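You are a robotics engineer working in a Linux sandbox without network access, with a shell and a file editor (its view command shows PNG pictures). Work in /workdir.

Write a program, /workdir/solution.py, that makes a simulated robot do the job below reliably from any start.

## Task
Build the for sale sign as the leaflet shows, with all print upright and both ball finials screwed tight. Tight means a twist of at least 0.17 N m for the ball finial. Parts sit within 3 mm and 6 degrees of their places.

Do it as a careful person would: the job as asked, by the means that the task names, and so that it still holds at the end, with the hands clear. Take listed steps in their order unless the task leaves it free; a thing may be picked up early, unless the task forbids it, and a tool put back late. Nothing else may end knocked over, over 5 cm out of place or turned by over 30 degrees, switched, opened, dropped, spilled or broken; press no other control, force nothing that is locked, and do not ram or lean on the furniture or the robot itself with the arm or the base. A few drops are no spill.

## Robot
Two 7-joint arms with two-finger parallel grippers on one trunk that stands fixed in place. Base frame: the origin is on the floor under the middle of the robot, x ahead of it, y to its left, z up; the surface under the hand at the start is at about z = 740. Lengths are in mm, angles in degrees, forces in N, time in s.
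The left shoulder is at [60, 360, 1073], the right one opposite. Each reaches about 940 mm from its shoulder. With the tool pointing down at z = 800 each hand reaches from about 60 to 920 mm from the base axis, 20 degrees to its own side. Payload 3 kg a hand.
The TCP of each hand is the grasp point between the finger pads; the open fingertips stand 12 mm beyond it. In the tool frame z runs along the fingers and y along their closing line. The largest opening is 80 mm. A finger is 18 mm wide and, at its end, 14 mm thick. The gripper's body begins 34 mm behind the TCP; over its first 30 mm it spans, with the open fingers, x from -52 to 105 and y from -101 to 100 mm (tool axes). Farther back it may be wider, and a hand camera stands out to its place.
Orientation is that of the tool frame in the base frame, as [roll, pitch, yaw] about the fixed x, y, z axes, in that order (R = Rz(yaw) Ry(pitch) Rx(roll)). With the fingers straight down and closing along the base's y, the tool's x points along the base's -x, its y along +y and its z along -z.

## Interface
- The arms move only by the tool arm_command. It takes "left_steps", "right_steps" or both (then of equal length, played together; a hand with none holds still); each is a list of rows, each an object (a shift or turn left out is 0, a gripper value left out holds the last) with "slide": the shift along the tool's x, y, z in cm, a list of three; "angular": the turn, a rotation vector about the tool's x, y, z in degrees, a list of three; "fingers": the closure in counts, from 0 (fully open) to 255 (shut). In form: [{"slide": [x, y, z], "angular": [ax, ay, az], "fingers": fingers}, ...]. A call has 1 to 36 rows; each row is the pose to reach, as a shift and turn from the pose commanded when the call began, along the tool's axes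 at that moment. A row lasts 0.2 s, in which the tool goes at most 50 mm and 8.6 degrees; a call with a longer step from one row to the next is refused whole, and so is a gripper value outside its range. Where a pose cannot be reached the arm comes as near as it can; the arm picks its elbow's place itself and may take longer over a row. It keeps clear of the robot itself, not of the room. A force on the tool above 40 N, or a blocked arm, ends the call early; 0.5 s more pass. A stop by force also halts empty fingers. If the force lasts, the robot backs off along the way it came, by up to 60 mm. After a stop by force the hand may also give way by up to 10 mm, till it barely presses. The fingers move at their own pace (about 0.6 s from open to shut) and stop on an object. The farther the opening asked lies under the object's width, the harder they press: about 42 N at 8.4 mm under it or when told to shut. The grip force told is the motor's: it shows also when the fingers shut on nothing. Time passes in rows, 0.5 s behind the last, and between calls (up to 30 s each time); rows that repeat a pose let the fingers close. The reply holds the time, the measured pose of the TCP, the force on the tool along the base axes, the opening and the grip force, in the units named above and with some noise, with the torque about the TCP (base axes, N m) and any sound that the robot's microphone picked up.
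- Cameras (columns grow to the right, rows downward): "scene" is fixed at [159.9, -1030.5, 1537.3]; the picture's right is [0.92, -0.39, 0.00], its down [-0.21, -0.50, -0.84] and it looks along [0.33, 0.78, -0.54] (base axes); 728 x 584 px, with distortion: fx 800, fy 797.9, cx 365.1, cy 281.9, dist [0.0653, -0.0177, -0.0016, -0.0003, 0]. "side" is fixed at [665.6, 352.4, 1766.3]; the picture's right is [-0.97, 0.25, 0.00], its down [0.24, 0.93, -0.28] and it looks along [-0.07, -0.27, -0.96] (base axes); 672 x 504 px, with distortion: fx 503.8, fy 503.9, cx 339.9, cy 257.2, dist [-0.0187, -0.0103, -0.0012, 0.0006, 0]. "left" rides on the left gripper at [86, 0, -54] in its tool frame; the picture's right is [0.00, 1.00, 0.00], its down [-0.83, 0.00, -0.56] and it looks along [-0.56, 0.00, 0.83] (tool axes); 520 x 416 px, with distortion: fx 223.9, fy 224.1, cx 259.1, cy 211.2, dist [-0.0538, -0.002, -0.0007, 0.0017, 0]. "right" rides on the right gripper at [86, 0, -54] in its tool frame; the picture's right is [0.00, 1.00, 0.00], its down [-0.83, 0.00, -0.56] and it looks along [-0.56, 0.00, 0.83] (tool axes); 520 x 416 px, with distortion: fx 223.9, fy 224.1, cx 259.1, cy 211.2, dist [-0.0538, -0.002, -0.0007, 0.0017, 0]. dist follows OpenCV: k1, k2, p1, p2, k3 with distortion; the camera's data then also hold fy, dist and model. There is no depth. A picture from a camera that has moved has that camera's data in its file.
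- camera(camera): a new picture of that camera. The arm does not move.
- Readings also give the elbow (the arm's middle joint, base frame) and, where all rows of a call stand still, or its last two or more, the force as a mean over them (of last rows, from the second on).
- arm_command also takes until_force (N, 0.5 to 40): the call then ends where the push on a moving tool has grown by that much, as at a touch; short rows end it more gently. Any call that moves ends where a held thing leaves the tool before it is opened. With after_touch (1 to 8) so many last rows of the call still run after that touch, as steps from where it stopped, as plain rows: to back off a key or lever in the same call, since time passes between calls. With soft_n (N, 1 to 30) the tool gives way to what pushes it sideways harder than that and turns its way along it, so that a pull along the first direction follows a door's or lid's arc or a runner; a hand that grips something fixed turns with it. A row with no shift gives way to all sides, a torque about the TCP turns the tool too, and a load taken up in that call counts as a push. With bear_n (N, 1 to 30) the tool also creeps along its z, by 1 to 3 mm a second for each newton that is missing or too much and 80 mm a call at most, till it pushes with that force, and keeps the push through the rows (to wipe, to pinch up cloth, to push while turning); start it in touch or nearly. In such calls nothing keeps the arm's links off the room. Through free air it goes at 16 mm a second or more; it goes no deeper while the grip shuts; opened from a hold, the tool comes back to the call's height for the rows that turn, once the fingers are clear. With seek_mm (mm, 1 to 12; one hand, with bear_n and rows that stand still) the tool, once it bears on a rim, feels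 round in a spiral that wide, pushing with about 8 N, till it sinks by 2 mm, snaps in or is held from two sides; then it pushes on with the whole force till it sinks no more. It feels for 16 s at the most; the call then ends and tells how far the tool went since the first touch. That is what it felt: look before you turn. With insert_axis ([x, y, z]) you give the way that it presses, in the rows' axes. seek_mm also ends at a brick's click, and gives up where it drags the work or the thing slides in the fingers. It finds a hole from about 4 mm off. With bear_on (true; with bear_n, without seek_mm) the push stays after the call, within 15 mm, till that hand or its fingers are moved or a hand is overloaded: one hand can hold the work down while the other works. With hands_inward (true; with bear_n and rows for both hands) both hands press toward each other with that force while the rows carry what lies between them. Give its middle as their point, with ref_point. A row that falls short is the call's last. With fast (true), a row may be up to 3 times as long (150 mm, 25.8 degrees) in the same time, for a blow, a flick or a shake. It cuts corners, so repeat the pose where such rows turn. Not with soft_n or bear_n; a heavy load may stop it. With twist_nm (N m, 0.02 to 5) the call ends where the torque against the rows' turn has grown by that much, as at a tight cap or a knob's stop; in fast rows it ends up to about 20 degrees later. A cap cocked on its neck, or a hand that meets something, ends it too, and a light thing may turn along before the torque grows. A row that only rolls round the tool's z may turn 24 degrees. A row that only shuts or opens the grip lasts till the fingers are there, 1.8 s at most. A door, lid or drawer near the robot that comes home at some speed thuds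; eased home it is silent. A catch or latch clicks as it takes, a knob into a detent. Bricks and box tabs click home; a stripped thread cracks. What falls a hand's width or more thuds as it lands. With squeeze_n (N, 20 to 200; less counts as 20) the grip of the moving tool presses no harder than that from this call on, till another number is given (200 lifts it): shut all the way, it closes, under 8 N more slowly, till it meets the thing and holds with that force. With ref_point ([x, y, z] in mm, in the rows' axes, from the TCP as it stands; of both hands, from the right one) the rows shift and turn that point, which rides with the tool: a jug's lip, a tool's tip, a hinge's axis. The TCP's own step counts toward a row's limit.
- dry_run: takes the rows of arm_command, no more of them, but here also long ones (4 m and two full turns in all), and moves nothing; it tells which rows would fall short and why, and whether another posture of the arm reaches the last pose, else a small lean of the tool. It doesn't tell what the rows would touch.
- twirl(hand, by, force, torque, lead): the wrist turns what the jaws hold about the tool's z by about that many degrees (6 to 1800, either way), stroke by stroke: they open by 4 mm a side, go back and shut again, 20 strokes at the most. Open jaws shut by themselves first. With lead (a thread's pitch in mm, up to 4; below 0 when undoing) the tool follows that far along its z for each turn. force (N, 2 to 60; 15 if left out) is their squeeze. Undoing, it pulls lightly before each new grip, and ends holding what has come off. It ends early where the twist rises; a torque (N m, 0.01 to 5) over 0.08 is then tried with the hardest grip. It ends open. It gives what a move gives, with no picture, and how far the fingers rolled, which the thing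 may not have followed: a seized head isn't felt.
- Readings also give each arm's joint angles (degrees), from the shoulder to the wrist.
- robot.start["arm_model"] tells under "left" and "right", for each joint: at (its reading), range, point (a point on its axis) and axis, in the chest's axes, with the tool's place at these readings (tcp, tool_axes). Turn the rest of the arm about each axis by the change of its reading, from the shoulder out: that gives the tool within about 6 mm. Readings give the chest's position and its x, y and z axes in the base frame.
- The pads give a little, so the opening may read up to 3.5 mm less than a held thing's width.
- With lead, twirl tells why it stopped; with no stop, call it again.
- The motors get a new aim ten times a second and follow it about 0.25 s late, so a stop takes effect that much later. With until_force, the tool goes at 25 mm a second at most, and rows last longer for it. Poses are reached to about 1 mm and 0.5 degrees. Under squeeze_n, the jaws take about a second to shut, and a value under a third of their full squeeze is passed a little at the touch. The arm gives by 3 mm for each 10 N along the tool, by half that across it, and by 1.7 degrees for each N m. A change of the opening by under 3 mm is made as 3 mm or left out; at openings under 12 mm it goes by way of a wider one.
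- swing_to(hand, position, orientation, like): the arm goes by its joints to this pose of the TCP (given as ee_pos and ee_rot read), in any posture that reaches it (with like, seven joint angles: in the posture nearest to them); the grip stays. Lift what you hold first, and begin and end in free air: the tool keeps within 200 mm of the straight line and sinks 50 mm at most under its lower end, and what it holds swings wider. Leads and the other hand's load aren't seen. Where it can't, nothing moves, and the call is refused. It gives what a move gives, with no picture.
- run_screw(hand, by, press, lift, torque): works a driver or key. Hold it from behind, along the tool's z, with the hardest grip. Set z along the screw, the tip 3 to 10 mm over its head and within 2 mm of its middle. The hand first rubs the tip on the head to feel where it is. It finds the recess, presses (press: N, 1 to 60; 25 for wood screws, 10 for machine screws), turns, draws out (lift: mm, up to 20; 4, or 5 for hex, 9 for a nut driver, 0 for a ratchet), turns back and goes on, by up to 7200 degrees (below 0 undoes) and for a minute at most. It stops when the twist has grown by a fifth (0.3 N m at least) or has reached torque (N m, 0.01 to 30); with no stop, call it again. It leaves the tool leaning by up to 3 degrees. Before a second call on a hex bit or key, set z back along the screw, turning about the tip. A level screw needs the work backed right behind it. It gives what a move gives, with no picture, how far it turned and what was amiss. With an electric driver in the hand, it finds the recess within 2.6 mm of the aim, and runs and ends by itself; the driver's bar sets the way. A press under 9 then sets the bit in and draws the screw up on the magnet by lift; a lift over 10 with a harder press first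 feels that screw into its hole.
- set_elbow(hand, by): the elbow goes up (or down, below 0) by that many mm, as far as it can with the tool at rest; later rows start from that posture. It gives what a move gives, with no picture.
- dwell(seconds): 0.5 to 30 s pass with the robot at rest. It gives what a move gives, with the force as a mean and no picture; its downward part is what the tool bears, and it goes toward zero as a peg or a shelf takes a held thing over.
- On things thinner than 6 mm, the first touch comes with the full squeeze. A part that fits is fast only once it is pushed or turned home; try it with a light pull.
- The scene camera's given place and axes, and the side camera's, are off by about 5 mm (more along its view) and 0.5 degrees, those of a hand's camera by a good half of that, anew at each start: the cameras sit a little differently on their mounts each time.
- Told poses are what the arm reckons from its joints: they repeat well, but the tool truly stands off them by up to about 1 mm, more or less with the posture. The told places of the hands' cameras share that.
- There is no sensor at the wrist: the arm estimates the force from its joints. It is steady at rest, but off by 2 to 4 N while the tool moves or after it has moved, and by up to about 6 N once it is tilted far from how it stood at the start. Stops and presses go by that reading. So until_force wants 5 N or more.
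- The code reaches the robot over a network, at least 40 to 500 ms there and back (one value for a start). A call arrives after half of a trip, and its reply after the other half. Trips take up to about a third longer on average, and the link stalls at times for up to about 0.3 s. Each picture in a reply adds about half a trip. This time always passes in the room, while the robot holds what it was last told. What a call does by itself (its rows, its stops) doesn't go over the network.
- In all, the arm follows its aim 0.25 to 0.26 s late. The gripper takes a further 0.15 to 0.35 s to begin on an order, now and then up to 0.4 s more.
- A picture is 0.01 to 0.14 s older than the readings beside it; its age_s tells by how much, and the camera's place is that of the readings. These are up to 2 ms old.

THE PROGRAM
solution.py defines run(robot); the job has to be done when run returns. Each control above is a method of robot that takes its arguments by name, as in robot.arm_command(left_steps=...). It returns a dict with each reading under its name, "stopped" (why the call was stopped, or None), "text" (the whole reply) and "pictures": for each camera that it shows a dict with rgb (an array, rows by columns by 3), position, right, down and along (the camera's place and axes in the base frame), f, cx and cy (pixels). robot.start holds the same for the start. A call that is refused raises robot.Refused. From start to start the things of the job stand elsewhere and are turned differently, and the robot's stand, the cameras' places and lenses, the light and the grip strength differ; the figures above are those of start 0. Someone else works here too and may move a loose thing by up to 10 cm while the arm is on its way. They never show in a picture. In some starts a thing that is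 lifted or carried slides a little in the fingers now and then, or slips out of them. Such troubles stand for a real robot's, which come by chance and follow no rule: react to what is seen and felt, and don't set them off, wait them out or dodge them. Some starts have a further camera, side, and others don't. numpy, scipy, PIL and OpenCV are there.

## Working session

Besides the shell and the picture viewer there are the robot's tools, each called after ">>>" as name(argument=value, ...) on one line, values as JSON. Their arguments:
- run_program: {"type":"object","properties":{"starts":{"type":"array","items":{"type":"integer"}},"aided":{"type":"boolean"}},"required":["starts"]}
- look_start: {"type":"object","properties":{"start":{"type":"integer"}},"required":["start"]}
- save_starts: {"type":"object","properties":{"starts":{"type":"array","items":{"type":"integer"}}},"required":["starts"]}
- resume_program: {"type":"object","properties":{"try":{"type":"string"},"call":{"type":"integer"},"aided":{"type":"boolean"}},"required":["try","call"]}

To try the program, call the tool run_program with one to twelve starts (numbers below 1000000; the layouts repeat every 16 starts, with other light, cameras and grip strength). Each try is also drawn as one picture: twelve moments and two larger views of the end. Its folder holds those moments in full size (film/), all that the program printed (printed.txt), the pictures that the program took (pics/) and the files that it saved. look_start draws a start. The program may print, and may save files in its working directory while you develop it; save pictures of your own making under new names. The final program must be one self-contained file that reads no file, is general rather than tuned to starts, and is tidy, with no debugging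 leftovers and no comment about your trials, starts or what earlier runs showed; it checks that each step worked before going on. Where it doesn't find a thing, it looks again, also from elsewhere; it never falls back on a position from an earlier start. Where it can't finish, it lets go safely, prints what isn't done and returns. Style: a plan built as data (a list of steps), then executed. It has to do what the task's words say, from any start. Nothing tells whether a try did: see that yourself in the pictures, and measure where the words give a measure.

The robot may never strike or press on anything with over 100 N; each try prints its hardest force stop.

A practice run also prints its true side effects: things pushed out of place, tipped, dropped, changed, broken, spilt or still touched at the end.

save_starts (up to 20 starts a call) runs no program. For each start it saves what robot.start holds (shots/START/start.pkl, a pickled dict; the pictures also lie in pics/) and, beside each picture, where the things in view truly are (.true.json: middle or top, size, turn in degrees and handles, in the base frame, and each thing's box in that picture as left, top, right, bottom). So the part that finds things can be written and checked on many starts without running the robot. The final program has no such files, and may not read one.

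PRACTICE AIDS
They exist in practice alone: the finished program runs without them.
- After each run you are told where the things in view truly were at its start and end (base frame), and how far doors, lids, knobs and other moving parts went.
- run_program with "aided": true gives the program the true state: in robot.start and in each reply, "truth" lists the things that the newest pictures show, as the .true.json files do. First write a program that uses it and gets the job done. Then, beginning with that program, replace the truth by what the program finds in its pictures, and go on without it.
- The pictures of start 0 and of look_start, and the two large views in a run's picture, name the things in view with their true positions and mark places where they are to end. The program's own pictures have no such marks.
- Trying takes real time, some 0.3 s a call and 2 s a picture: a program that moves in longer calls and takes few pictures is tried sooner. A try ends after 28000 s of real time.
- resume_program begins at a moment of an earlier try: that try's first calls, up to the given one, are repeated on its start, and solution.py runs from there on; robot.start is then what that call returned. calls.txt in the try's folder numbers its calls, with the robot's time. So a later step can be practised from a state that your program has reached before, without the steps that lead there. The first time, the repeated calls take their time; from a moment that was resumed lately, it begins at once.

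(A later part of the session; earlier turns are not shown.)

```bash
cd /workdir && cat src/f_finding.py
```

```text
# ---------------------------------------------------------------- fitting shapes to pictures

MOUNT_PLAY = np.array([0.1, 0.1, 0.1, 0.35, 0.35, 0.35])    # by how much a camera may sit off its mount, as seen from the TCP


def twisted(twist, pivot):
    """The motion of a shift and a turn (six numbers) about a pivot pose."""
    return pivot @ pose(twist[:3], spun(twist[3:])) @ inv(pivot)


# Body: a kind of thing at a pose, with the boxes that may hide it.
Body = namedtuple("Body", "kind pose blinds")


class Outline:
    """Points along the contour of a thing and the rims of its holes, as far as one view shows them."""

    def __init__(self, view, kind, at, blinds, focus=None):
        self.view, self.kind = view, kind
        local_eye = carry(inv(at), view.eye())
        self.scale = min(view.focal[0] / np.linalg.norm(local_eye - kind.centre[:3, 3]), 2.5)       # pixels a mm
        loops = []
        for solid in kind.solids:
            rays = solid - local_eye
            axes = np.linalg.svd(np.clip(0, rays.min(0), rays.max(0))[None] + 1e-3 * rays.mean(0))[2]
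            loops.append(solid[cv2.convexHull(np.float32(rays @ axes[1:].T / (rays @ axes[:1].T)), returnPoints=False)[:, 0]])
        loops += [mark for mark in kind.marks if unit(local_eye - mark.mean(0))[2] > 0.35]
        starts, ends = np.vstack(loops), np.vstack([np.roll(loop, -1, 0) for loop in loops])
        loop = np.repeat(np.arange(len(loops)), [len(loop) for loop in loops])
        length = np.linalg.norm(view.project(carry(at, ends)) - view.project(carry(at, starts)), axis=1)
        number = np.clip(length / 2.5, 1, 80).astype(int)
        edge = np.repeat(np.arange(len(number)), number)
        along = (np.concatenate([np.arange(n) for n in number]) + 0.5) / number[edge]
        own = starts[edge] + along[:, None] * (ends - starts)[edge]
        points, loop = carry(at, own), loop[edge]
        pixels = view.project(points)
        normals = unit(view.project(carry(at, own + 0.5 * unit(ends - starts)[edge])) - pixels)[:, ::-1] * (1, -1)
        inward = view.project(carry(at, own + 0.02 * (np.array([one.mean(0) for one in loops])[loop] - own))) - pixels
        normals *= -np.sign((normals * inward).sum(1))[:, None]
        blinds = np.concatenate([blinds, view.blinds])
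        keep = view.frames(pixels) & ~hidden(view.eye(), points, blinds) & (distances(points, blinds).min(-1, initial=9) > 1)
        for index in range(len(kind.solids)):
            hull = pixels[loop == index].astype(np.float32)
            for i in np.nonzero(keep & (loop != index) & (loop < len(kind.solids)))[0]:
                keep[i] = cv2.pointPolygonTest(hull, tuple(pixels[i]), True) < -1
        self.points, self.pixels, self.normals, self.edge = (values[keep] for values in (points, pixels, normals, edge))
        self.contour = loop[keep] < len(kind.solids)
        self.weight = np.minimum(length / number / 2.5, 1)[self.edge]
        if focus is not None:
            self.weight *= 0.1 + 0.9 / (1 + (distances(self.points, focus).min(-1) / 40) ** 2)

    def across(self, image, offsets):
        return self.view.sample(image, self.pixels[:, None] + offsets[:, None] * self.normals[:, None])

    def contrast(self, offsets):
        """How much more the picture is of the thing's colour within an edge so far out than beyond it."""
        tint, light = self.view.colour(self.kind.colour), self.view.light
        within = np.maximum(self.across(tint, offsets - 1.2), 0.8 * self.across(tint, offsets - 1.2 - 1.3 * self.scale))
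        beyond = self.across(tint, offsets + 2.6)
        rim = (3 * (self.across(light, offsets + 1.5) - self.across(light, offsets - 1.5))).clip(-1, 1)
        step = within - beyond + within * beyond * abs(rim) / 2
        return np.where(self.contour[:, None], np.maximum(step, 0.7 * abs(rim)) if self.kind.shiny else step, rim)

    def edges(self, reach):
        """How far out the picture's edges lie, and how clear they are."""
        offsets = np.arange(-reach - 0.5, reach + 0.6, 0.5)
        slope = np.linalg.norm(self.across(self.view.rgb, offsets + 0.5) - self.across(self.view.rgb, offsets - 0.5), axis=2)
        near = (abs(np.subtract.outer(*[np.arange(len(slope))] * 2)) < 3) & np.equal.outer(self.edge, self.edge)
        slope, gate = (near @ values / near.sum(1, keepdims=True) for values in (slope, 0.25 + self.contrast(offsets).clip(0)))
        peak = (slope[:, 1:-1] >= slope[:, :-2]) & (slope[:, 1:-1] > slope[:, 2:])
        merit = peak * (slope ** 0.5 * gate * np.exp(-(offsets / reach) ** 2))[:, 1:-1]
        rows, best = np.arange(len(slope)), merit.argmax(1) + 1
        before, top, after = (slope[rows, best + i] for i in (-1, 0, 1))
        found = offsets[best] + (0.25 * (after - before) / np.maximum(2 * top - before - after, 1e-6)).clip(-0.3, 0.3)
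        return found, peak.any(1) * self.weight * np.minimum(top / 20, 1) * np.minimum(gate[rows, best], 1)

    def shifts(self, motions):
        """How far out the points move in the picture with each of some small motions."""
        return np.array([((self.view.project(carry(motion, self.points)) - self.pixels) * self.normals).sum(1)
                         for motion in motions]).T


class Match:
    """The pose of one body, or of several as a whole, fitted to pictures.

    play: by how much it may be off along and about the axes of a pivot (level and through its middle, if not given).
    focus: boxes near which its edges count the most.
    """

    def __init__(self, bodies, views, play, pivot=None, focus=None):
        self.bodies, self.views, self.focus = bodies, views, focus
        self.pose, self.motion = bodies[0].pose, np.eye(4)
        self.agreement = self.support = 0.0     # how much of the edges found, and of the whole outline, fits closely
        self.pivot = pose((self.pose @ bodies[0].kind.centre)[:3, 3]) if pivot is None else pivot
        self.play, self.amounts = np.diag(play).astype(float), np.zeros(6)

    def outlines(self):
        outlines = (Outline(view, kind, self.motion @ at, blinds, self.focus)
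                    for view in self.views for kind, at, blinds in self.bodies)
        return [outline for outline in outlines if outline.weight.sum() > 3]

    def shifts(self, outline):
        return 50 * outline.shifts([twisted(twist / 50, self.pivot) for twist in self.play])

    def move(self, amounts):
        motion = twisted(amounts @ self.play, self.pivot)
        self.pose, self.motion, self.amounts = motion @ self.pose, motion @ self.motion, self.amounts + amounts
        self.pivot = moved(self.pivot, carry(motion, self.pivot[:3, 3]) - self.pivot[:3, 3])

    def slide(self, span=1.0, axes=(0, 1, 5)):
        """Tries poses all over the play of some axes and takes the one at which the colours agree best."""
        outlines, offsets = self.outlines(), np.arange(-24, 24.1, 0.5)
        grid = np.linspace(-span, span, 13 if len(axes) > 2 else 25)
        trials = np.array(list(itertools.product(*(grid if k in axes else [0] for k in range(6)))), np.float32)
        score = -0.5 * np.linalg.norm(trials + self.amounts, axis=1)
        for outline in outlines:
            index = (trials @ np.float32(2 * self.shifts(outline).T) + 48.5).astype(int).clip(0, 96)
            score += outline.contrast(offsets)[np.arange(index.shape[1]), index] @ outline.weight
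        self.move(trials[score.argmax()])
        return self

    def alone(self, outline):
        """How far out the edges lie if the thing is fitted to this one view by itself, and how surely."""
        own = Match([self.bodies[0]._replace(pose=self.pose)], [outline.view], (16, 16, 0, 0, 0, 4)).slide().slide(0.3).snap()
        return outline.shifts([own.motion])[:, 0], outline.weight * max(own.score(), 0) * own.agreement ** 4

    def snap(self, mounts=None):
        """Draws the outline onto the edges in the pictures. Given the cameras' mounts, it fits these along."""
        done = np.r_[self.amounts, np.zeros(13)]
        columns = {"right": slice(6, 12), "left": slice(12, 18)} if mounts else {}
        for reach in (10.0, 4.0, 3.0, 2.0, 2.0, 2.0) if mounts else (3.0, 2.0, 2.0):
            rows, offsets, weights = [np.zeros((0, 19))], [[]], [[]]
            outlines = self.outlines()
            for outline in outlines:
                row = np.zeros((len(outline.points), 19))
                row[:, :6], row[:, -1] = self.shifts(outline), 0.15 * outline.contour
                if mounts:
                    nudges = [twisted(-twist / 10, outline.view.tool) for twist in np.diag(MOUNT_PLAY)]
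                    row[:, columns[outline.view.side]] = 10 * outline.shifts(nudges)
                offset, weight = self.alone(outline) if reach > 4 else outline.edges(reach)
                rows, offsets, weights = rows + [row], offsets + [offset], weights + [weight]
            rows, offsets, weights = (np.concatenate(values) for values in (rows, offsets, weights))
            step = np.zeros(19)
            for scale in max(reach / 2, 1) * np.array([1.5, 1.0, 0.6, 0.4, 0.4]):
                trust = weights / (1 + ((offsets - rows @ step) / scale) ** 2)
                step = np.linalg.solve(rows.T @ (trust[:, None] * rows) + np.eye(19), rows.T @ (trust * offsets) - done)
            done[:18] += step[:18]
            self.move(step[:6])
            for side, column in columns.items():
                mounts[side] = twisted(step[column] * MOUNT_PLAY, np.eye(4)) @ mounts[side]
        fitting = weights @ (abs(offsets - rows @ step) < 0.8)
        self.agreement = fitting / max(weights.sum(), 1)
        self.support = fitting / (sum(outline.weight.sum() for outline in outlines) + 3)
        return self

    def score(self):
        """How well the pictures show the thing at this pose: about 0 if it is not there, up to 1."""
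        outlines = self.outlines()
        total = sum(outline.contrast(np.zeros(1))[:, 0] @ outline.weight for outline in outlines)
        return total / (sum(outline.weight.sum() for outline in outlines) + 3)


# ---------------------------------------------------------------- searching the table

CELL = 3.0
WORK_AREA = np.array([(325.0, -640.0), (1080.0, 530.0)])
SEEN = 0.15             # the least score at which a thing counts as seen


def floor_plan(views, colour, height, known, area=WORK_AREA):
    """How much each cell of a level plane is of a colour, in the mean of the views. Known things are left out."""
    x, y = np.meshgrid(*(np.arange(low, high, CELL) for low, high in area.T), indexing="ij")
    cells = np.dstack([x, y, np.full(x.shape, height)])
    total, weight = np.zeros(x.shape), np.full(x.shape, 0.2)
    for view in views:
        pixels = view.project(cells)
        clear = view.sample(view.free & (1 - cv2.dilate(view.cover(known), np.ones((3, 3)))), pixels, cv2.INTER_NEAREST)
        clear = clear * np.minimum(400 / np.linalg.norm(cells - view.eye(), axis=-1), 1.3) ** 3
        total += clear * view.sample(view.colour(colour), pixels)
        weight += clear
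    return cells, np.float32(total / weight)


def search(kind, rest, views, known):
    """The likeliest poses of a thing that rests so, anywhere and turned any way: matches, the best first."""
    low, high = bounds(rest @ kind.boxes[0])
    height = min(carry(rest, np.vstack(kind.solids))[:, 2].mean() + 0.15 * (high - low)[2], high[2])
    height = low[2] if kind is KINDS["leaflet"] else height
    cells, plan = floor_plan(views, kind.colour, height, known)
    half = (high - low)[:2] / 2
    span = np.arange(-int(np.hypot(*half) / CELL) - 6, int(np.hypot(*half) / CELL) + 7) * CELL
    yaws, responses = np.arange(0, 180, 7.5 if half.max() > 30 else 22.5), []
    for yaw in yaws:
        beyond = abs(np.dstack(np.meshgrid(span, span, indexing="ij")) @ turn("z", yaw)[:2, :2]) - half
        within = beyond.max(-1) < 1
        flanks = [(abs(beyond[..., k] - 11) < 5) & (beyond[..., 1 - k] < 5) for k in (0, 1)]
        template = within / within.sum() - sum(flank / flank.sum() for flank in flanks) / 2
        responses.append(cv2.filter2D(plan ** 1.5, -1, template, borderType=cv2.BORDER_REPLICATE))
    best, found = np.max(responses, 0), []
    for _ in range(4):
        i, j = np.unravel_index(best.argmax(), best.shape)
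        if best[i, j] < 0.1:
            break
        best[np.linalg.norm(cells - cells[i, j], axis=-1) < max(25, 0.7 * half.max())] = 0
        yaw = yaws[np.argmax([response[i, j] for response in responses])]
        for flip in (0,) if len(kind.turns) > 1 and rest[2, 2] > 0.9 else (0, 180):
            at = flat(*cells[i, j, :2], 0, yaw + flip) @ moved(rest, -(low + high) / 2 * (1, 1, 0))
            leeway = max(12, half.max() / 5)
            match = Match([Body(kind, at, known)], views, (leeway, leeway, 0, 0, 0, np.clip(900 / half.max(), 8, 25)))
            found.append(match.slide().slide(0.7).slide(0.25).snap())
    return sorted(found, key=lambda match: -match.score())


def clutter_in(views, known):
    """Boxes round the other things that lie on the table, band by band."""
    cells, plan = floor_plan(views, "foreign", TABLE + 25, known)
    solid = ndimage.binary_opening(plan > 0.8, iterations=3)
    boxes = []
    for first in range(0, len(solid), 20):
        band = solid[first:first + 20]
        labels, count = ndimage.label(ndimage.binary_closing(np.pad(band.any(0), 9), iterations=8)[9:-9])
        for label in range(1, count + 1):
            x, y, _ = cells[first:first + 20][band & (labels == label)].T
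            boxes.append(box((x.min() - 4, x.max() + 4), (y.min() - 4, y.max() + 4), (TABLE, TABLE + 45)))
    return np.array(boxes).reshape(-1, 4, 4)


# ---------------------------------------------------------------- finding a part that may lie any way

WIDE_AREA = np.array([(270.0, -700.0), (1080.0, 640.0)])
HUNTING_GROUND = np.stack(np.meshgrid(*(np.arange(low, high, 6) for low, high in WIDE_AREA.T),
                                      TABLE + np.array([3, 12, 26, 45, 75, 120, 175]), indexing="ij"), -1)
BOX_TURNS = Rotation.create_group("O").as_matrix().round()


def backdrop(views, colour, known):
    """The cells of the table's plane at which a colour shows that belongs to none of the known things."""
    seen = ndimage.binary_opening(floor_plan(views, colour, TABLE, known, WIDE_AREA)[1] > 0.2, iterations=2)
    return np.float32(ndimage.binary_dilation(seen, iterations=5))


class Clues:
    """What one view says for and against a lost part's being at some points. Its colour's `backdrop` says nothing."""

    def __init__(self, view, kind, known, backdrop):
        def enlarged(values):
            return cv2.resize(np.float32(values), view.free.shape[::-1], interpolation=cv2.INTER_NEAREST)
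        self.view, rays = view, view.rays(3)
        owners = [thing for thing in known for _ in thing.kind.boxes]
        depths = crossings(view.eye(), rays, np.concatenate([TABLE_TOP[None]] + [thing.boxes() for thing in known]))
        depth, nearest = depths.min(-1).clip(0, 9999), depths.argmin(-1)
        cells = np.float32(((view.eye() + rays * depth[..., None])[..., :2] - WIDE_AREA[0]) / CELL)
        explained = enlarged((nearest == 0) * cv2.remap(backdrop, cells[..., 1], cells[..., 0], cv2.INTER_NEAREST, borderValue=1))
        for index, thing in enumerate(owners, 1):
            plain = thing.name in ("base", "rack", "stand")
            cover = cv2.dilate(enlarged(nearest == index), np.ones((5, 5)))
            explained = np.maximum(explained, cover * (view.colour(thing.kind.colour) if plain else 1))
        gap = 15 if kind.colour in PRINTED else 5
        tint = cv2.morphologyEx(cv2.blur(view.colour(kind.colour), (2, 2)), cv2.MORPH_CLOSE, np.ones((gap, gap)))
        self.gain = np.float32((tint * (1 - explained) - (1 - tint)) * view.free)
        self.depth = enlarged(depth) * view.free

    def at(self, points):
        """How much speaks for each point, from -1 to 1, and whether it is in sight."""
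        pixels, far = self.view.project(points), np.linalg.norm(points - self.view.eye(), axis=-1)
        shown = far < self.view.sample(self.depth, pixels, cv2.INTER_NEAREST) + 4
        return shown * self.view.sample(self.gain, pixels), shown

    def weight(self, points):
        return np.minimum(350 / np.linalg.norm(points - self.view.eye(), axis=-1), 1.6) ** 2


def likely_spots(clues, kind, supports, count=4):
    """The points at which most speaks for a lost part, on the table or on some supporting boxes."""
    total, weight = 0.0, 0.3
    for clue in clues:
        (gain, shown), counts = clue.at(HUNTING_GROUND), clue.weight(HUNTING_GROUND)
        total, weight = total + counts * gain.clip(-0.4), weight + counts * shown
    spread = np.clip(np.sort(kind.size)[1] / 14, 1, 3)
    heat = ndimage.gaussian_filter((total / weight).clip(0) ** 2, (spread, spread, 0))
    warm = heat > 0.003
    heat[warm] *= distances(HUNTING_GROUND[warm], supports).min(-1) < kind.size.max() / 2
    for _ in range(count):
        spot = HUNTING_GROUND.reshape(-1, 3)[heat.argmax()]
        if heat.max() > 0.003:
            yield spot
        heat[np.linalg.norm((HUNTING_GROUND - spot)[..., :2], axis=-1) < 25 + kind.size.max() / 2] = 0


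@functools.lru_cache(None)
def skin(kind):
    """Points all over a kind's box, from its middle, and the patches that they stand for as vectors along the normal."""
    points, patches = [], []
    for k, sense in itertools.product(range(3), (-1, 1)):
        cuts = np.clip(kind.size // 7, 1, 10).astype(int)
        lines = [[sense / 2] if i == k else (np.arange(cuts[i]) + 0.5) / cuts[i] - 0.5 for i in range(3)]
        face = np.array(list(itertools.product(*lines))) * kind.size
        points.append(face * (0.8, 0.8, 1) if kind.round else face)
        patches.append(np.tile(sense * np.eye(3)[k] * np.prod(kind.size) / kind.size[k] / len(face), (len(face), 1)))
    return np.vstack(points), np.vstack(patches)


def swarm(clues, kind, spot, guesses=()):
    """The pose near a spot at which a part covers most of its colour, found by trial and refinement; and how well."""
    chance, (points, patches) = np.random.default_rng(0), skin(kind)
    clues = sorted(clues, key=lambda clue: -clue.weight(spot) * clue.at(spot + 10 * CORNERS)[1].sum())[:7]

    def merits(rots, places):
        merit, most = 0.0, 1e-3
        for clue in clues:
            area = np.maximum(np.einsum("nij,ni->nj", rots, unit(clue.view.eye() - places)) @ patches.T, 0)
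            n, k = np.nonzero(area)
            gain = clue.at(np.einsum("nij,nj->ni", rots[n], points[k]) + places[n])[0]
            merit += clue.weight(spot) * np.bincount(n, area[n, k] * gain, len(rots))
            most += clue.weight(spot) * area.sum(1)
        return merit, merit / most
    rests = turn("z", chance.uniform(0, 360, 1600)) @ BOX_TURNS[chance.integers(24, size=1600)]
    rots = np.concatenate([rests, Rotation.random(1200, random_state=0).as_matrix()])
    places = spot + chance.normal(0, 4 + kind.size.max() / 10, (len(rots), 3)) * (1, 1, 0.4)
    for guess in guesses:
        rots, places = np.r_[rots, [guess[:3, :3]] * 5], np.r_[places, [(guess @ kind.centre)[:3, 3]] * 5]
    for stride in 0.78 ** np.arange(14):
        places = spot + (places - spot).clip(-15 - kind.size.max() / 2, 15 + kind.size.max() / 2)
        places[:, 2] = np.maximum(places[:, 2], TABLE + abs(rots[:, 2]) @ kind.size / 2 - 1)
        merit, share = merits(rots, places)
        best = np.argsort(-merit)[:int(10 + 70 * stride)]
        found = pose(places[best[0]], rots[best[0]]) @ inv(kind.centre), share[best[0]]
        parents = np.resize(best, 600)
        noise = stride * chance.uniform(0.2, 1, (600, 1)) * chance.normal(size=(600, 6)) * (np.arange(600) >= len(best))[:, None]
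        places = places[parents] + 14 * noise[:, :3]
        rots = rots[parents] @ spun(noise[:, 3:] * np.minimum(1500 / (kind.size.sum() - kind.size), 40))
    return found


def print_agreement(kind, at, views, blinds):
    """How well the bands of ink on a part show where they should, if it has this pose."""
    total = 0.0
    for face, sense, view in itertools.product({ink.face for ink in kind.ink}, (1, -1), views):
        k = "xyz".index(face)
        across, along = {"x": (1, 2), "y": (0, 2), "z": (0, 1)}[face]
        low, high = bounds(kind.boxes[0])
        lines = [[high[i] if sense > 0 else low[i]] if i == k else np.arange(low[i] + 1.5, high[i] - 1.4) for i in range(3)]
        own = np.stack(np.meshgrid(*lines), -1).reshape(-1, 3)
        points = carry(at, own)
        sight = view.eye() - points.mean(0)
        facing = sense * unit(sight) @ at[:3, k]
        shown = view.sees(view.project(points)) & ~hidden(view.eye(), points + 2 * sense * at[:3, k], blinds)
        if facing > 0.3 and shown.mean() > 0.3 and (face, sense) != ("z", -1):
            shade = sum(ink.shade * (abs(own[:, across]) < ink.length / 2) * (own[:, along] > ink.low) * (own[:, along] < ink.high)
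                        for ink in kind.ink if ink.face == face)
            shade = 0.6 * (shade[shown] - shade[shown].mean())
            seen = view.sample(view.light, view.project(points[shown]))
            total += facing * (250 / np.linalg.norm(sight)) ** 2 * shade @ (seen - shade / 2) / len(own)
    return total
```

```bash
cd /workdir && cat src/f_scene.py
```

```text
# ---------------------------------------------------------------- what is where

GOOD = 0.5
FREE_PLAY = (4, 4, 4, 5, 5, 5)


def misfit(kind, at, seat):
    """How far a part's middle is from where it is when seated, and by what angle it is turned."""
    return min((apart(at @ kind.centre, seat @ spin @ kind.centre) for spin in kind.turns), key=lambda off: off[1])


def preferred(expected, rival):
    """The expected match, unless its rival fits clearly better."""
    return rival if rival.support > 1.1 * expected.support + 0.03 else expected


class Scene:
    """What is known about the things on the table."""

    def __init__(self, mounts):
        self.things = [Thing(name, fitted=True) for name in ("base", "rod", "rod")]
        self.things += [Thing(name) for name in ["rack", "stand", "leaflet"] + [s.part for s in PLAN if isinstance(s, Fit)]]
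        for thing in self.named(*KEPT):
            thing.holder = self.named(KEPT[thing.name][0])[0]
        self.base, self.mounts = self.things[0], mounts
        self.backdrops = {}     # for each colour of the parts, where else it shows

    def named(self, *names):
        return [thing for name in names for thing in self.things if thing.name == name]

    def known(self, *but):
        return [thing for thing in self.things if thing.pose is not None and thing not in but]

    def boxes(self, *but):
        return np.concatenate([NO_BOXES] + [thing.boxes() for thing in self.known(*but)])

    def body(self, thing, at=None):
        return Body(thing.kind, thing.pose if at is None else at, self.boxes(thing))

    def match(self, thing, views, play, at=None, pivot=None):
        return Match([self.body(thing, at)], views, play, pivot)

    def parts(self):
        """The known parts, but for those that are built in for good."""
        return [thing for thing in self.known() if any(thing.name == step.part for step in PLAN)
                and not (thing.steps and self.covered(thing))]

    def group(self, holder):
        """The base, the rack or the stand, and all that it holds."""
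        return [holder] + [thing for thing in self.known(holder) if thing.holder is holder or thing.fitted and holder.fitted]

    # ---- at the start

    def find(self, thing, views):
        """Looks for a thing that rests on the table in its usual way, and for all that it holds."""
        contents = [other for other in self.things if other.holder is thing]
        rot = {"finial": turn("y", 90), "leaflet": turn("x", LEAFLET_LEAN)}.get(thing.name, np.eye(3))
        for match in search(thing.kind, thing.kind.resting(rot), views, self.boxes()):
            if match.score() > SEEN and clearance((match.pose @ thing.kind.boxes[:1])[None], self.boxes())[0] > -5:
                thing.pose = match.pose
                if sum(self.find_kept(one, views) - SEEN for one in contents) >= 0:
                    return
                for one in thing, *contents:
                    one.pose = None

    def find_kept(self, thing, views):
        """Puts a thing in that free place of its holder at which it is seen best; returns how well."""
        holder, foot = thing.holder, KEPT[thing.name][1]
        taken = [other.pose[:2, 3] for other in self.group(holder)[1:]]
        places = [holder.pose @ pose((x, y, foot)) for x, y in PLACES[holder.name]]
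        places = [at for at in places if all(np.linalg.norm(at[:2, 3] - other) > 20 for other in taken)]
        scores = [self.match(thing, views, (2, 2, 0, 0, 0, 0), at).slide(axes=(0, 1)).score() for at in places]
        thing.pose = places[np.argmax(scores)]
        return max(scores)

    def survey(self, views, *names):
        """Looks for those of the named things that have not been found yet; returns what is still missing."""
        for thing in self.named(*names):
            if thing.pose is None:
                self.find(thing, views)
        return [thing.name for thing in self.named(*names) if thing.pose is None]

    def calibrate(self, views):
        """Fits the base and the cameras' mounts to the views together; tells whether they all agree."""
        for side in {view.side for view in views}:
            self.mounts[side] = moved(self.mounts[side], mount_error([view for view in views if view.side == side]))
        match = self.match(self.base, views, (20, 20, 0, 0, 0, 20)).snap(self.mounts)
        self.base.pose = match.pose
        for rod, x in zip(self.named("rod"), RODS):
            rod.pose = match.pose @ pose((x, 40, 16))
        return match.agreement > 0.85

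    def note_backdrops(self, views):
        self.backdrops = {colour: backdrop(views, colour, self.boxes()) for colour in {KINDS[step.part].colour for step in PLAN}}

    # ---- later on

    def follow(self, holder, views):
        """Finds the base, the rack or the stand again, with all that it holds; tells whether that worked."""
        group, last, guesses = self.group(holder), holder.pose, [holder.pose]
        for everywhere in (False, True):
            if everywhere:
                found = search(holder.kind, holder.kind.resting(np.eye(3)), views, self.boxes(*group))
                guesses = [match.pose @ spin for match in found for spin in holder.kind.turns]
            matches = []
            for guess in guesses:
                shift_along(self.things, holder, guess)
                matches.append(Match([self.body(thing) for thing in group], views, (12, 12, 0, 0, 0, 6)).slide().slide(0.25).snap())
            best = max(matches, key=Match.score, default=None)
            log('   follow',holder.name,best and (round(best.score(),2),round(best.agreement,2),best.motion[:2,3]))  #DEV
            if best and best.score() > SEEN and best.agreement > 0.6:
                shift_along(self.things, holder, best.pose)
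                return True
        shift_along(self.things, holder, last)
        return False

    def shows(self, thing, views):
        """Whether the views show a thing where it is known to be."""
        return self.match(thing, views, (3, 3, 0, 0, 0, 2)).slide().score() > SEEN

    def covered(self, part):
        """Whether a fitted part is screwed on or lies under a later one."""
        later = [thing.boxes() for thing in self.known(part) if thing.steps and PLAN.index(thing.steps[0]) > PLAN.index(part.steps[0])]
        return len(part.steps) > 1 or clearance(moved(part.boxes(), 6 * UP)[None], np.concatenate([NO_BOXES, *later]))[0] < -1

    def anchor(self, view, focus):
        """Corrects a view's camera so that it agrees with the sign, most of all near some boxes; tells whether it does."""
        view.fix = np.eye(4)
        match = Match([self.body(thing) for thing in self.group(self.base)], [view], (2.5, 2.5, 2.5, 0.3, 0.3, 0.3),
                      pose(focus[0, :3, 3], view.camera()[:3, :3]), focus).slide(1.5, (0, 1)).snap()
        shift = carry(match.motion, focus[0, :3, 3]) - focus[0, :3, 3]
        log('   anchor',view.side,shift,'s',round(match.score(),2),round(match.agreement,2),round(match.support,2))  #DEV
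        if np.linalg.norm(shift) > 5 or match.score() < 2 * SEEN:
            return False
        view.fix = inv(match.motion)
        return True

    def align(self, views, focus):
        """Makes views agree with the sign, which is taken to stand where the last has it; tells whether any shows it."""
        if self.anchor(views[-1], focus):
            motion, spot = inv(views[-1].fix), focus[0, :3, 3]
            twist = np.r_[(carry(motion, spot) - spot)[:2], 0, 0, 0, yaw_of(motion)]
            shift_along(self.things, self.base, twisted(twist, pose(spot)) @ self.base.pose)
        return any([self.anchor(view, focus) for view in views])

    def sighted(self, part, views, tool):
        """How a hand that comes for a part has to shift sideways and turn; None if the part is not as it was known."""
        pivot = flat(*part.middle(), np.degrees(np.arctan2(-tool[0, 1], tool[1, 1])))
        twist = 0 if part.kind.round and abs(part.pose[2, 2]) > 0.9 else min(6, 200 / part.kind.size.max())
        near = self.match(part, views, (0, 3, 0, 0, 0, twist), pivot=pivot).slide(1.3, (1, 5)).snap()
        others = [part.pose] + [pivot @ flat(0, 0, 0, 180) @ inv(pivot) @ part.pose] * (part.name == "finial")
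        rival = max(self.match(part, views, (14, 14, 0, 0, 0, 2 * twist), at, pivot).slide().snap().score() for at in others)
        log('   sighted',(inv(pivot)@near.motion@pivot)[:2,3],round(yaw_of(near.motion),1),'s',round(near.score(),2),round(near.agreement,2),'rival',round(rival,2))  #DEV
        return near.motion if near.score() > max(2 * SEEN, 0.7 * rival) else None

    def in_hand(self, part, views, tool, width):
        """The best match for a held part, which may have slid or turned between the fingers."""
        def fitted(angle, span):
            at = twisted(np.array([0, 0, 0, 0, angle, 0]), tool) @ part.pose
            match = self.match(part, views, (slip, 1.5, slip, wobble, slip, wobble), at, tool)
            return match.slide(1, (1,)).slide(span, (0, 2, 4)).slide(0.7, (1,)).slide(0.25, (0, 2, 4)).snap()
        facing = [view for view in views if abs(unit(view.eye() - part.middle()) @ tool[:3, 1]) > 0.2]
        edge_on = width < 10 and not self.match(part, facing, FREE_PLAY).outlines()
        slip, wobble = 0.1 if edge_on else 5, 2 if width > 30 else 0.5
        near, far = fitted(0, 0.3), fitted(0, 2)
        if not edge_on and (max(near.support, far.support) < GOOD or far.support > near.support + 0.1 or part.name == "finial"):
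            far = max([far] + [fitted(angle, 2) for angle in (-12, 12, -25, 25, -40, 40, -55, 55, -70, 70)], key=lambda match: match.support)
        return preferred(near, far)

    def closely(self, part, views, at):
        """The best match for a part near a pose, free to shift and turn in every way."""
        match = self.match(part, views, FREE_PLAY, at, at @ part.kind.centre)
        return match.slide(2, (0, 2, 4)).slide(1, (1, 3, 5)).slide(0.5, (0, 1, 2)).snap()

    def seated(self, part, views, seat):
        """Whether the views show a part in a seat."""
        near = self.match(part, views, np.full(6, 0.6), seat, seat @ part.kind.centre).snap()
        match = preferred(near, self.closely(part, views, seat))
        off, angle = misfit(part.kind, match.pose, seat)
        angle = np.degrees(np.arccos(match.pose[2, 2].clip(-1, 1))) if part.kind.round else angle
        log('   seated',part.name,(inv(seat@part.kind.centre)@match.pose@part.kind.centre)[:3,3],round(angle,1),'s',round(match.score(),2),round(match.agreement,2),'near',round(near.support,2),round(match.support,2))  #DEV
        return match.score() > SEEN and off < 2.4 and angle < 5

    def clues(self, part, views):
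        return [Clues(view, part.kind, self.known(part), self.backdrops[part.kind.colour]) for view in views]

    def traces(self, part, views, last):
        """Rough poses at which a lost part may be, the likeliest first."""
        clues = self.clues(part, views)
        found = [swarm(clues, part.kind, (last @ part.kind.centre)[:3, 3], [last])]
        found += [swarm(clues, part.kind, spot) for spot in likely_spots(clues, part.kind, np.r_[[TABLE_TOP], self.boxes(part)])]
        found.sort(key=lambda trace: -trace[1])
        log('   traces',part.name,[((at@part.kind.centre)[:3,3],round(float(share),2)) for at,share in found])  #DEV
        middles = np.array([(at @ part.kind.centre)[:3, 3] for at, _ in found])
        return [at for k, (at, share) in enumerate(found)
                if share > 0.08 and (np.linalg.norm(middles[:k] - middles[k], axis=1) > 15).all()]

    def identify(self, part, views, rough):
        """The pose of a part as close views show it, the right way round; or None."""
        kind, blinds = part.kind, self.boxes(part)
        rough, share = swarm(self.clues(part, views), kind, (rough @ kind.centre)[:3, 3], [rough])
        spins = [spin for spin in BOX_TURNS if abs(abs(spin) @ kind.size - kind.size).max() < 11]
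        shapes = {tuple(abs(spin) @ kind.size) + (spin[2, 2] * (part.name == "finial"),): spin for spin in spins}
        matches = [self.closely(part, views, rough @ kind.centre @ pose(rot=spin) @ inv(kind.centre)) for spin in shapes.values()]
        match = max(matches, key=lambda match: match.score() * match.agreement)
        log('   identify',part.name,round(float(share),2),[(round(m.score(),2),round(m.support,2)) for m in matches])  #DEV
        if share < 0.1 or match.score() < SEEN:
            return None
        spins = [np.eye(3)] + [spin for spin in spins if abs(abs(spin) @ kind.size - kind.size).max() < 5]
        ways = [match.pose @ kind.centre @ pose(rot=spin) @ inv(kind.centre) for spin in spins]
        log('   print',[round(float(print_agreement(kind,at,views,blinds))*1000) for at in ways])  #DEV
        return self.settled(part, views, max(ways, key=lambda at: print_agreement(kind, at, views, blinds)))

    def settled(self, part, views, at):
        """A measured pose, made exact if the part rests plainly on the table or on top of the base or a holder."""
        kind = part.kind
        if kind.round and abs(at[2, 2]) < 0.7:
            at = at @ pose(rot=turn("z", np.degrees(np.arctan2(at[2, 1], at[2, 0]))))
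        k = abs(at[2, :3]).argmax()
        up = at[:3, k] * np.sign(at[2, k])
        level = spun(np.degrees(np.cross(up, UP))) @ at[:3, :3]
        x, y, z = (at @ kind.centre)[:3, 3]
        for height in (0, 20, 24, 28):
            rest = kind.resting(level, x, y, TABLE + height)
            off = abs(carry(rest @ kind.boxes[0], CORNERS) - carry(at @ kind.boxes[0], CORNERS))[:, 2].max()
            if off < (3.5 if height == 0 else 1.9):
                return self.match(part, views, (2, 2, 0, 0, 0, 3), rest).snap().pose
        return at
```

```bash
cd /workdir && cat src/h_builder.py | head -340
```

```text
# ---------------------------------------------------------------- getting about and looking

PARK = (330, 600, TRANSIT)
ASIDE = (470, 360, TRANSIT)
# Poses for looking over the table, for the left arm: x, y, z, yaw and lean.
SURVEY = [(440, 420, 1110, 0, 0), (660, 430, 1110, 0, 0), (660, 170, 1110, 0, 0), (440, 100, 1110, 0, 0),
          (720, 110, 1100, 180, -25), (770, 380, 1100, 180, -25)]
SECOND_SURVEY = [(480, 300, 1080, 0, -30), (540, 20, 1080, 0, -30), (620, 60, 1080, 180, -10), (830, 240, 1090, 180, -35),
                 (620, 440, 1080, 180, -10)]


def points_of(kind, at):
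    return carry(at @ kind.boxes[0], np.vstack([CORNERS, CORNERS / 2]))


class Crew:
    """The two arms, with what they hold and what they know. Takes them about and has them look."""

    def __init__(self, robot):
        self.robot, self.arms = robot, {side: Arm(robot, side) for side in ("left", "right")}
        self.scene = Scene({side: inv(arm.at) @ told_pose(robot.start["pictures"][side]) for side, arm in self.arms.items()})
        self.planner = Planner({side: arm.chain for side, arm in self.arms.items()}, self.scene.things)
        self.tones = {}                 # how the table last looked to each camera
        self.lost = {}                  # the parts that have to be looked for, and where each was last
        self.held = self.hold = None    # the part in a hand, and the Choice with which it is held

    def holding(self):
        """The arm that holds a part; the part's pose is brought up to date."""
        if self.held:
            arm = self.arms[self.hold.side]
            self.held.pose = arm.at @ inv(self.hold.grip)
            return arm

    def lose(self, part):
        self.lost[part], part.pose, part.fitted, part.steps = part.pose, None, False, ()
        if part is self.held:
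            self.held = self.hold = None

    def widest(self, part, tool, openings):
        """The first of these openings at which the fingers touch nothing."""
        gaps = clearance(tool @ hand_boxes(np.minimum(openings, 80))[:, :6], self.planner.obstacles(part)[1:])
        return min(80, next((opening for opening, gap in zip(openings, gaps) if gap > 2), openings[-1]))

    def let_go(self):
        arm, part, width = self.holding(), self.held, self.hold.width
        self.held = self.hold = None
        arm.grip(self.widest(part, arm.at, width + np.array([14, 9, FINGER_ROOM])))
        arm.lift(50, until_force=20)

    # ---- getting about

    def rise(self, arm):
        """Takes a hand straight up out of the work."""
        if arm.aim[2, 3] > TRANSIT - 25:
            return
        load = self.held.boxes() if arm is self.holding() else NO_BOXES
        height = max(self.planner.sky() - bounds(np.concatenate([arm.hand(), load]))[0][:, 2].min(), 0)
        hover = moved(arm.aim, height * UP)
        if len(load):
            snug = clearance(load[None], self.planner.obstacles(self.held)[1:])[0] < 0
            if not arm.lift(height if snug else min(height, 25), until_force=15):
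                part = self.held
                self.let_go()
                self.lose(part)
                raise Trouble(f"the {part.name} is caught")
        arm.follow(line(arm.aim, hover) + line(hover, self.planner.perches(arm.side, hover[None])[0]))

    def park(self, arm):
        """Takes an arm to its own side, with a part no farther than the table goes; tells whether it got there."""
        home = pose(arm.own(*(ASIDE if arm.width else PARK)), pointing(arm.own(0, 45, 0)[1]))
        if apart(arm.at, home)[0] < 20:
            return True
        self.rise(arm)
        return arm.swing(home) or arm.draw_back() and arm.swing(home)

    def use(self, side):
        """One arm, with the other out of its way."""
        arm, other = self.arms[side], self.arms[other_side(side)]
        if not (self.park(other) or self.park(arm) and self.park(other)):
            raise Hitch("the arms are in each other's way")
        return arm

    def travel(self, arm, reach):
        self.rise(arm)
        if not (arm.swing(reach.perch, reach.joints) or self.park(arm) and arm.swing(reach.perch, reach.joints)):
            self.planner.shunned.append(reach.tool)
            raise Hitch(f"the {arm.side} arm cannot swing to its place")

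    # ---- looking

    def look(self, arm):
        self.holding()
        picture = self.robot.camera(camera=arm.side)["pictures"][arm.side]
        blinds = np.concatenate([arm.hand()[:6], [arm.at @ PALM], self.arms[other_side(arm.side)].boxes()])
        view = View(picture, arm.side, arm.at, self.scene.mounts, blinds, self.scene.boxes(), self.tones.get(arm.side))
        self.tones[arm.side] = view.table_tone
        compare(self, arm, blinds)  #DEV
        return view

    def free_sides(self):
        return [side for side in ("right", "left") if not self.held or side != self.hold.side]

    def tour(self, stations):
        """Views from high over the table."""
        views = []
        for side in self.free_sides():
            arm = self.use(side)
            self.rise(arm)
            arm.grip(80)
            views += [self.look(arm) for x, y, z, yaw, lean in stations if arm.swing(pose(arm.own(x, y, z), pointing(yaw, lean)))]
        return views

    def visit(self, arm, lookout):
        """Takes an open hand to a lookout; tells whether it got there."""
        self.rise(arm)
        if arm.opening < 75:
            arm.grip(80)
        return arm.swing(lookout.perch, lookout.joints) and arm.follow(line(arm.aim, lookout.hover) + line(lookout.hover, lookout.tool, 25))

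    def circle(self, points, distance, *seen, sides=None):
        """Views of some points from above and from several sides. The things `seen` are those looked at."""
        blinds = self.scene.boxes(*seen)
        plans = [(side, list(itertools.islice(self.planner.lookouts(side, points, distance, 55, blinds), 3)))
                 for side in sides or self.free_sides()]
        views = []
        for side, lookouts in sorted(plans, key=lambda plan: sum(lookout.cost - 40 for lookout in plan[1])):
            if len(views) < 3:
                views += [self.look(self.arms[side]) for lookout in lookouts if self.visit(self.use(side), lookout)]
        return views

    def close_views(self, part, at):
        return self.circle(points_of(part.kind, at), 170 + part.kind.size.max() / 3, part)

    def survey(self):
        """Finds all things, and how the cameras sit on the hands."""
        scene = self.scene
        for stations in (SURVEY, SURVEY + SECOND_SURVEY, SURVEY + SECOND_SURVEY):
            for thing in scene.things:
                thing.pose = None
            views, missing = self.tour(stations), ["base"]
            if "base" not in scene.survey(views, "base", "leaflet"):
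                for side in self.arms:
                    views += self.circle(points_of(scene.base.kind, scene.base.pose), 380, scene.base, sides=[side])
                missing = scene.survey(views, "rack", "stand", *LOOSE) if scene.calibrate(views) else missing
            log('SURVEY missing',missing,{k:(m[:3,3].round(1),rotvec(m[:3,:3]).round(2).tolist()) for k,m in scene.mounts.items()})  #DEV
            if not missing:
                self.planner.clutter = clutter_in(views, scene.boxes())
                scene.note_backdrops(views)
                return
        raise Lost("not found: " + ", ".join(missing))

    def measure(self, part, rough):
        """Takes a close look at a part that is about at a pose; tells whether it is there."""
        scene, views = self.scene, self.close_views(part, rough)
        for step in pending(scene.things):
            seat = scene.base.pose @ pose(step.seat)
            if isinstance(step, Fit) and step.part == part.name and misfit(part.kind, rough, seat)[0] < 25:
                if scene.seated(part, [view for view in views if scene.anchor(view, seat @ part.kind.boxes)], seat):
                    part.pose, part.fitted, part.steps = seat, True, (step,)
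                    return True
        part.pose = scene.identify(part, views, rough) if views else None
        if part.pose is None:
            return False
        if part.holder and not np.less(misfit(part.kind, part.pose, self.lost.get(part, rough)), (8, 10)).all():
            part.holder = None
        return True

    def take_stock(self):
        """Looks over the table anew, and hunts for the parts that are not where they were."""
        scene, views = self.scene, []
        for stations in (SURVEY, SECOND_SURVEY, SURVEY):
            views = views[-12:] + self.tour(stations)
            missing = [holder for holder in scene.named("base", "rack", "stand")
                       if not scene.follow(holder, views) and len(scene.group(holder)) > 1]
            for part in scene.parts():
                if part is not self.held and not scene.shows(part, views) and not scene.shows(part, self.close_views(part, part.pose)):
                    self.lose(part)
            for part, last in list(self.lost.items()):
                if any(self.measure(part, rough) for rough in scene.traces(part, views, last)):
                    del self.lost[part]
            missing += self.lost
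            if not missing:
                return
        raise Lost("not found: " + ", ".join(thing.name for thing in missing))

    def watch(self, later, dip):
        """Has the free hand watch the held part, which is going to move to a pose. Returns the arms that see it."""
        arm, part = self.holding(), self.held
        observer = self.arms[other_side(arm.side)]
        there = later @ self.hold.grip
        postures = arm.chain.solve(there[None], arm.joints[None])[0][0], arm.joints
        busy = np.concatenate([link_boxes(arm.chain, joints) for joints in postures]
                              + [between(there, moved(arm.at, 60 * UP), share) @ hand_boxes(60) for share in (0, 0.3, 0.6, 1)])
        points = points_of(part.kind, part.pose @ pose((0, 0, -8), np.diag((1, 1, min(1, 70 / part.kind.size[2])))))
        blinds = np.concatenate([self.scene.boxes(part, *self.scene.named("rod")), arm.boxes()])
        for distance in 150 + part.kind.size.max() / 2.5, 330:
            lookouts = self.planner.lookouts(observer.side, points, distance, dip + distance // 300 * 15, blinds, busy, arm.at[:3, 1])
            for lookout in itertools.islice(lookouts, 4):
                log('   lookout',round(lookout.cost,1),carry(inv(arm.at),carry(lookout.tool,LENS)))  #DEV
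                if self.visit(observer, lookout):
                    return [observer, arm]
        self.park(observer)
        return [arm]

    def gauge(self, watchers, at_sign=False):
        """Measures how the held part sits between the fingers."""
        arm, part, before = self.holding(), self.held, self.hold.grip
        views = [self.look(watcher) for watcher in watchers]
        if at_sign and not self.scene.align(views, part.boxes()):
            self.planner.shunned += [watcher.at for watcher in watchers]
            raise Trouble("the sign is not where it was")
        match = self.scene.in_hand(part, views, arm.at, self.hold.width)
        if match.score() < SEEN:
            self.planner.shunned += [watcher.at for watcher in watchers]
            raise Trouble(f"the {part.name} is not seen between the fingers")
        d = inv(arm.at) @ match.pose @ self.hold.grip  #DEV
        log('   gauge',d[:3,3],rotvec(d[:3,:3]),'s',round(match.score(),2),round(match.agreement,2),round(match.support,2))  #DEV
        part.pose, self.hold = match.pose, self.hold._replace(grip=inv(match.pose) @ arm.at)
        if max(apart(before, self.hold.grip)) > 7:
            raise Hitch(f"the {part.name} has slid between the fingers")

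    def confirm(self, part, place, views):
        """Makes sure that a part sits at a place of the sign; if the views leave a doubt, by a close look."""
        scene = self.scene
        part.pose = scene.base.pose @ place
        if scene.seated(part, views, part.pose):
            return True
        views = [view for view in self.close_views(part, part.pose) if scene.anchor(view, part.boxes())]
        return scene.seated(part, views, part.pose)


# ---------------------------------------------------------------- doing the work

TIGHT = 0.25            # N m
THREAD = 1.25           # mm a turn
MOST_TROUBLES = 8       # in one step of the plan
MOST_MOVES = 24
# Where to try for a hole, off the place at which it is seen: along the part, across it, and its two ends across in opposite ways.
NUDGES = [(0, 0, 0), (0, 0, 0), (0, 0.7, 0), (0, -0.7, 0), (0.7, 0, 0), (-0.7, 0, 0), (0, 0, 0.65), (0, 0, -0.65),
          (0.6, 0.7, 0), (-0.6, -0.7, 0), (0.6, -0.7, 0), (-0.6, 0.7, 0), (0, 1.3, 0), (0, -1.3, 0), (1.4, 0, 0), (-1.4, 0, 0)]


def nudges(kind):
    return [flat(x, y, 0, 0 if kind.round else min(np.degrees(2 * ends / kind.size[0]), 2)) for x, y, ends in NUDGES]


class Builder(Crew):
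    """Carries out the plan, looking before and after each move of a part."""

    def __init__(self, robot):
        super().__init__(robot)
        self.site = None        # where the base still has to go
        self.awkward = []       # parts that are to be set within easy reach as soon as that can be done

    # ---- picking and placing

    def take(self, part, choice):
        """Picks a part up."""
        arm, reach = self.use(choice.side), choice.reach
        log('TAKE',part.name,choice.side,round(choice.cost),'w',choice.width,choice.grip[:3,3],'z',choice.grip[:3,2],'tilt',round(np.degrees(np.arccos(-reach.tool[2,2].clip(-1,1)))))  #DEV
        self.travel(arm, reach)
        self.planner.shunned.append(reach.tool)
        way = unit(UP - reach.tool[2, 1] * reach.tool[:3, 1])
        above = moved(reach.tool, 60 * way)
        arm.grip(self.widest(part, above, [80, 60, 40, choice.width + 8]))
        views = [self.look(arm)]
        arm.go(max(reach.hover, moved(above, 20 * UP), key=lambda at: at[2, 3]))
        arm.ease_to(above)
        shift = self.scene.sighted(part, views + [self.look(arm)], reach.tool)
        if shift is None:
            self.lose(part)
            raise Trouble(f"the {part.name} is not where it was")
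        tool = shift @ reach.tool
        arm.grip(self.widest(part, tool, choice.width + np.array([24, 16, 10, FINGER_ROOM])))
        arm.ease_to(moved(tool, 20 * way))
        skimming = np.ptp(carry(inv(tool) @ part.boxes()[0], CORNERS)[:, 2]) < 9
        arm.go(moved(tool, -3 * skimming * way), 3, until_force=6 if skimming else 8)
        grasped = (arm.at - tool)[:3, 3] @ way < 2.5
        if grasped:
            arm.grip(0)
            grasped = arm.pinches(choice.width)
        if not grasped:
            arm.grip(self.widest(part, tool, choice.width + np.array([16, 10, FINGER_ROOM])))
            arm.go(moved(arm.aim, 40 * way), until_force=20)
            self.lose(part)
            raise Trouble(f"the fingers have missed the {part.name}")
        self.planner.shunned.pop()
        arm.width, part.holder = choice.width, None
        self.held, self.hold = part, choice._replace(cost=0.0, grip=choice.grip @ pose((inv(tool) @ arm.at)[:3, 3] * (1, 0, 1)))
        self.rise(arm)

    def present(self, reach, height):
        """Brings the held part to a height over its place, with the other hand watching. Returns the arms that see it."""
        arm = self.use(self.hold.side)
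        self.travel(arm, reach)
        over = moved(reach.part, height * UP) @ self.hold.grip
        high, later = max(moved(reach.hover, 25 * UP), over, key=lambda at: at[2, 3]), reach.tool @ inv(self.hold.grip)
        arm.go(high)
        if not arm.go(over, until_force=10):
            arm.lift(25)
        watchers = self.watch(later, 30)
        if watchers == [arm]:
            arm.go(moved(high, 30 * UP), until_force=10)
            watchers = self.watch(later, 20)
        return watchers

    def set_down(self, reach):
        """Sets the held part on the table."""
        part, arm = self.held, self.holding()
        self.gauge(self.present(reach, 25))
        arm.ease_to(moved(reach.part, 10 * UP) @ self.hold.grip)
        arm.lift(-16, 2, until_force=5)
        self.let_go()
        if not self.measure(part, reach.part):
            part.pose = reach.part
            self.lose(part)
            raise Trouble(f"the {part.name} has not stayed where it was set down")

    def hand_over(self, reach, choice):
        """Gives the held part to the other hand."""
        part, giver, taker = self.held, self.use(self.hold.side), self.arms[choice.side]
        self.travel(giver, reach)
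        self.gauge(self.watch(reach.part, 15))
        tool = part.pose @ choice.grip
        if room_between(self.hold, [choice])[0] < 0.5 or apart(tool, choice.reach.tool)[1] > 15:
            return
        back = tool @ pose((0, 0, -STAND_OFF))
        self.travel(taker, choice.reach._replace(perch=back, tool=reach.tool))
        self.planner.shunned.append(reach.tool)
        taker.grip(min(choice.width + 14, 80))
        taker.go(tool @ pose((0, 0, -70)), 20)
        grasped = taker.go(tool, until_force=8)
        if grasped:
            taker.grip(0)
        if not (grasped and taker.pinches(choice.width)):
            taker.grip(min(choice.width + 14, 80))
            taker.go(back, 15)
            raise Trouble(f"the {taker.side} hand has missed the {part.name}")
```

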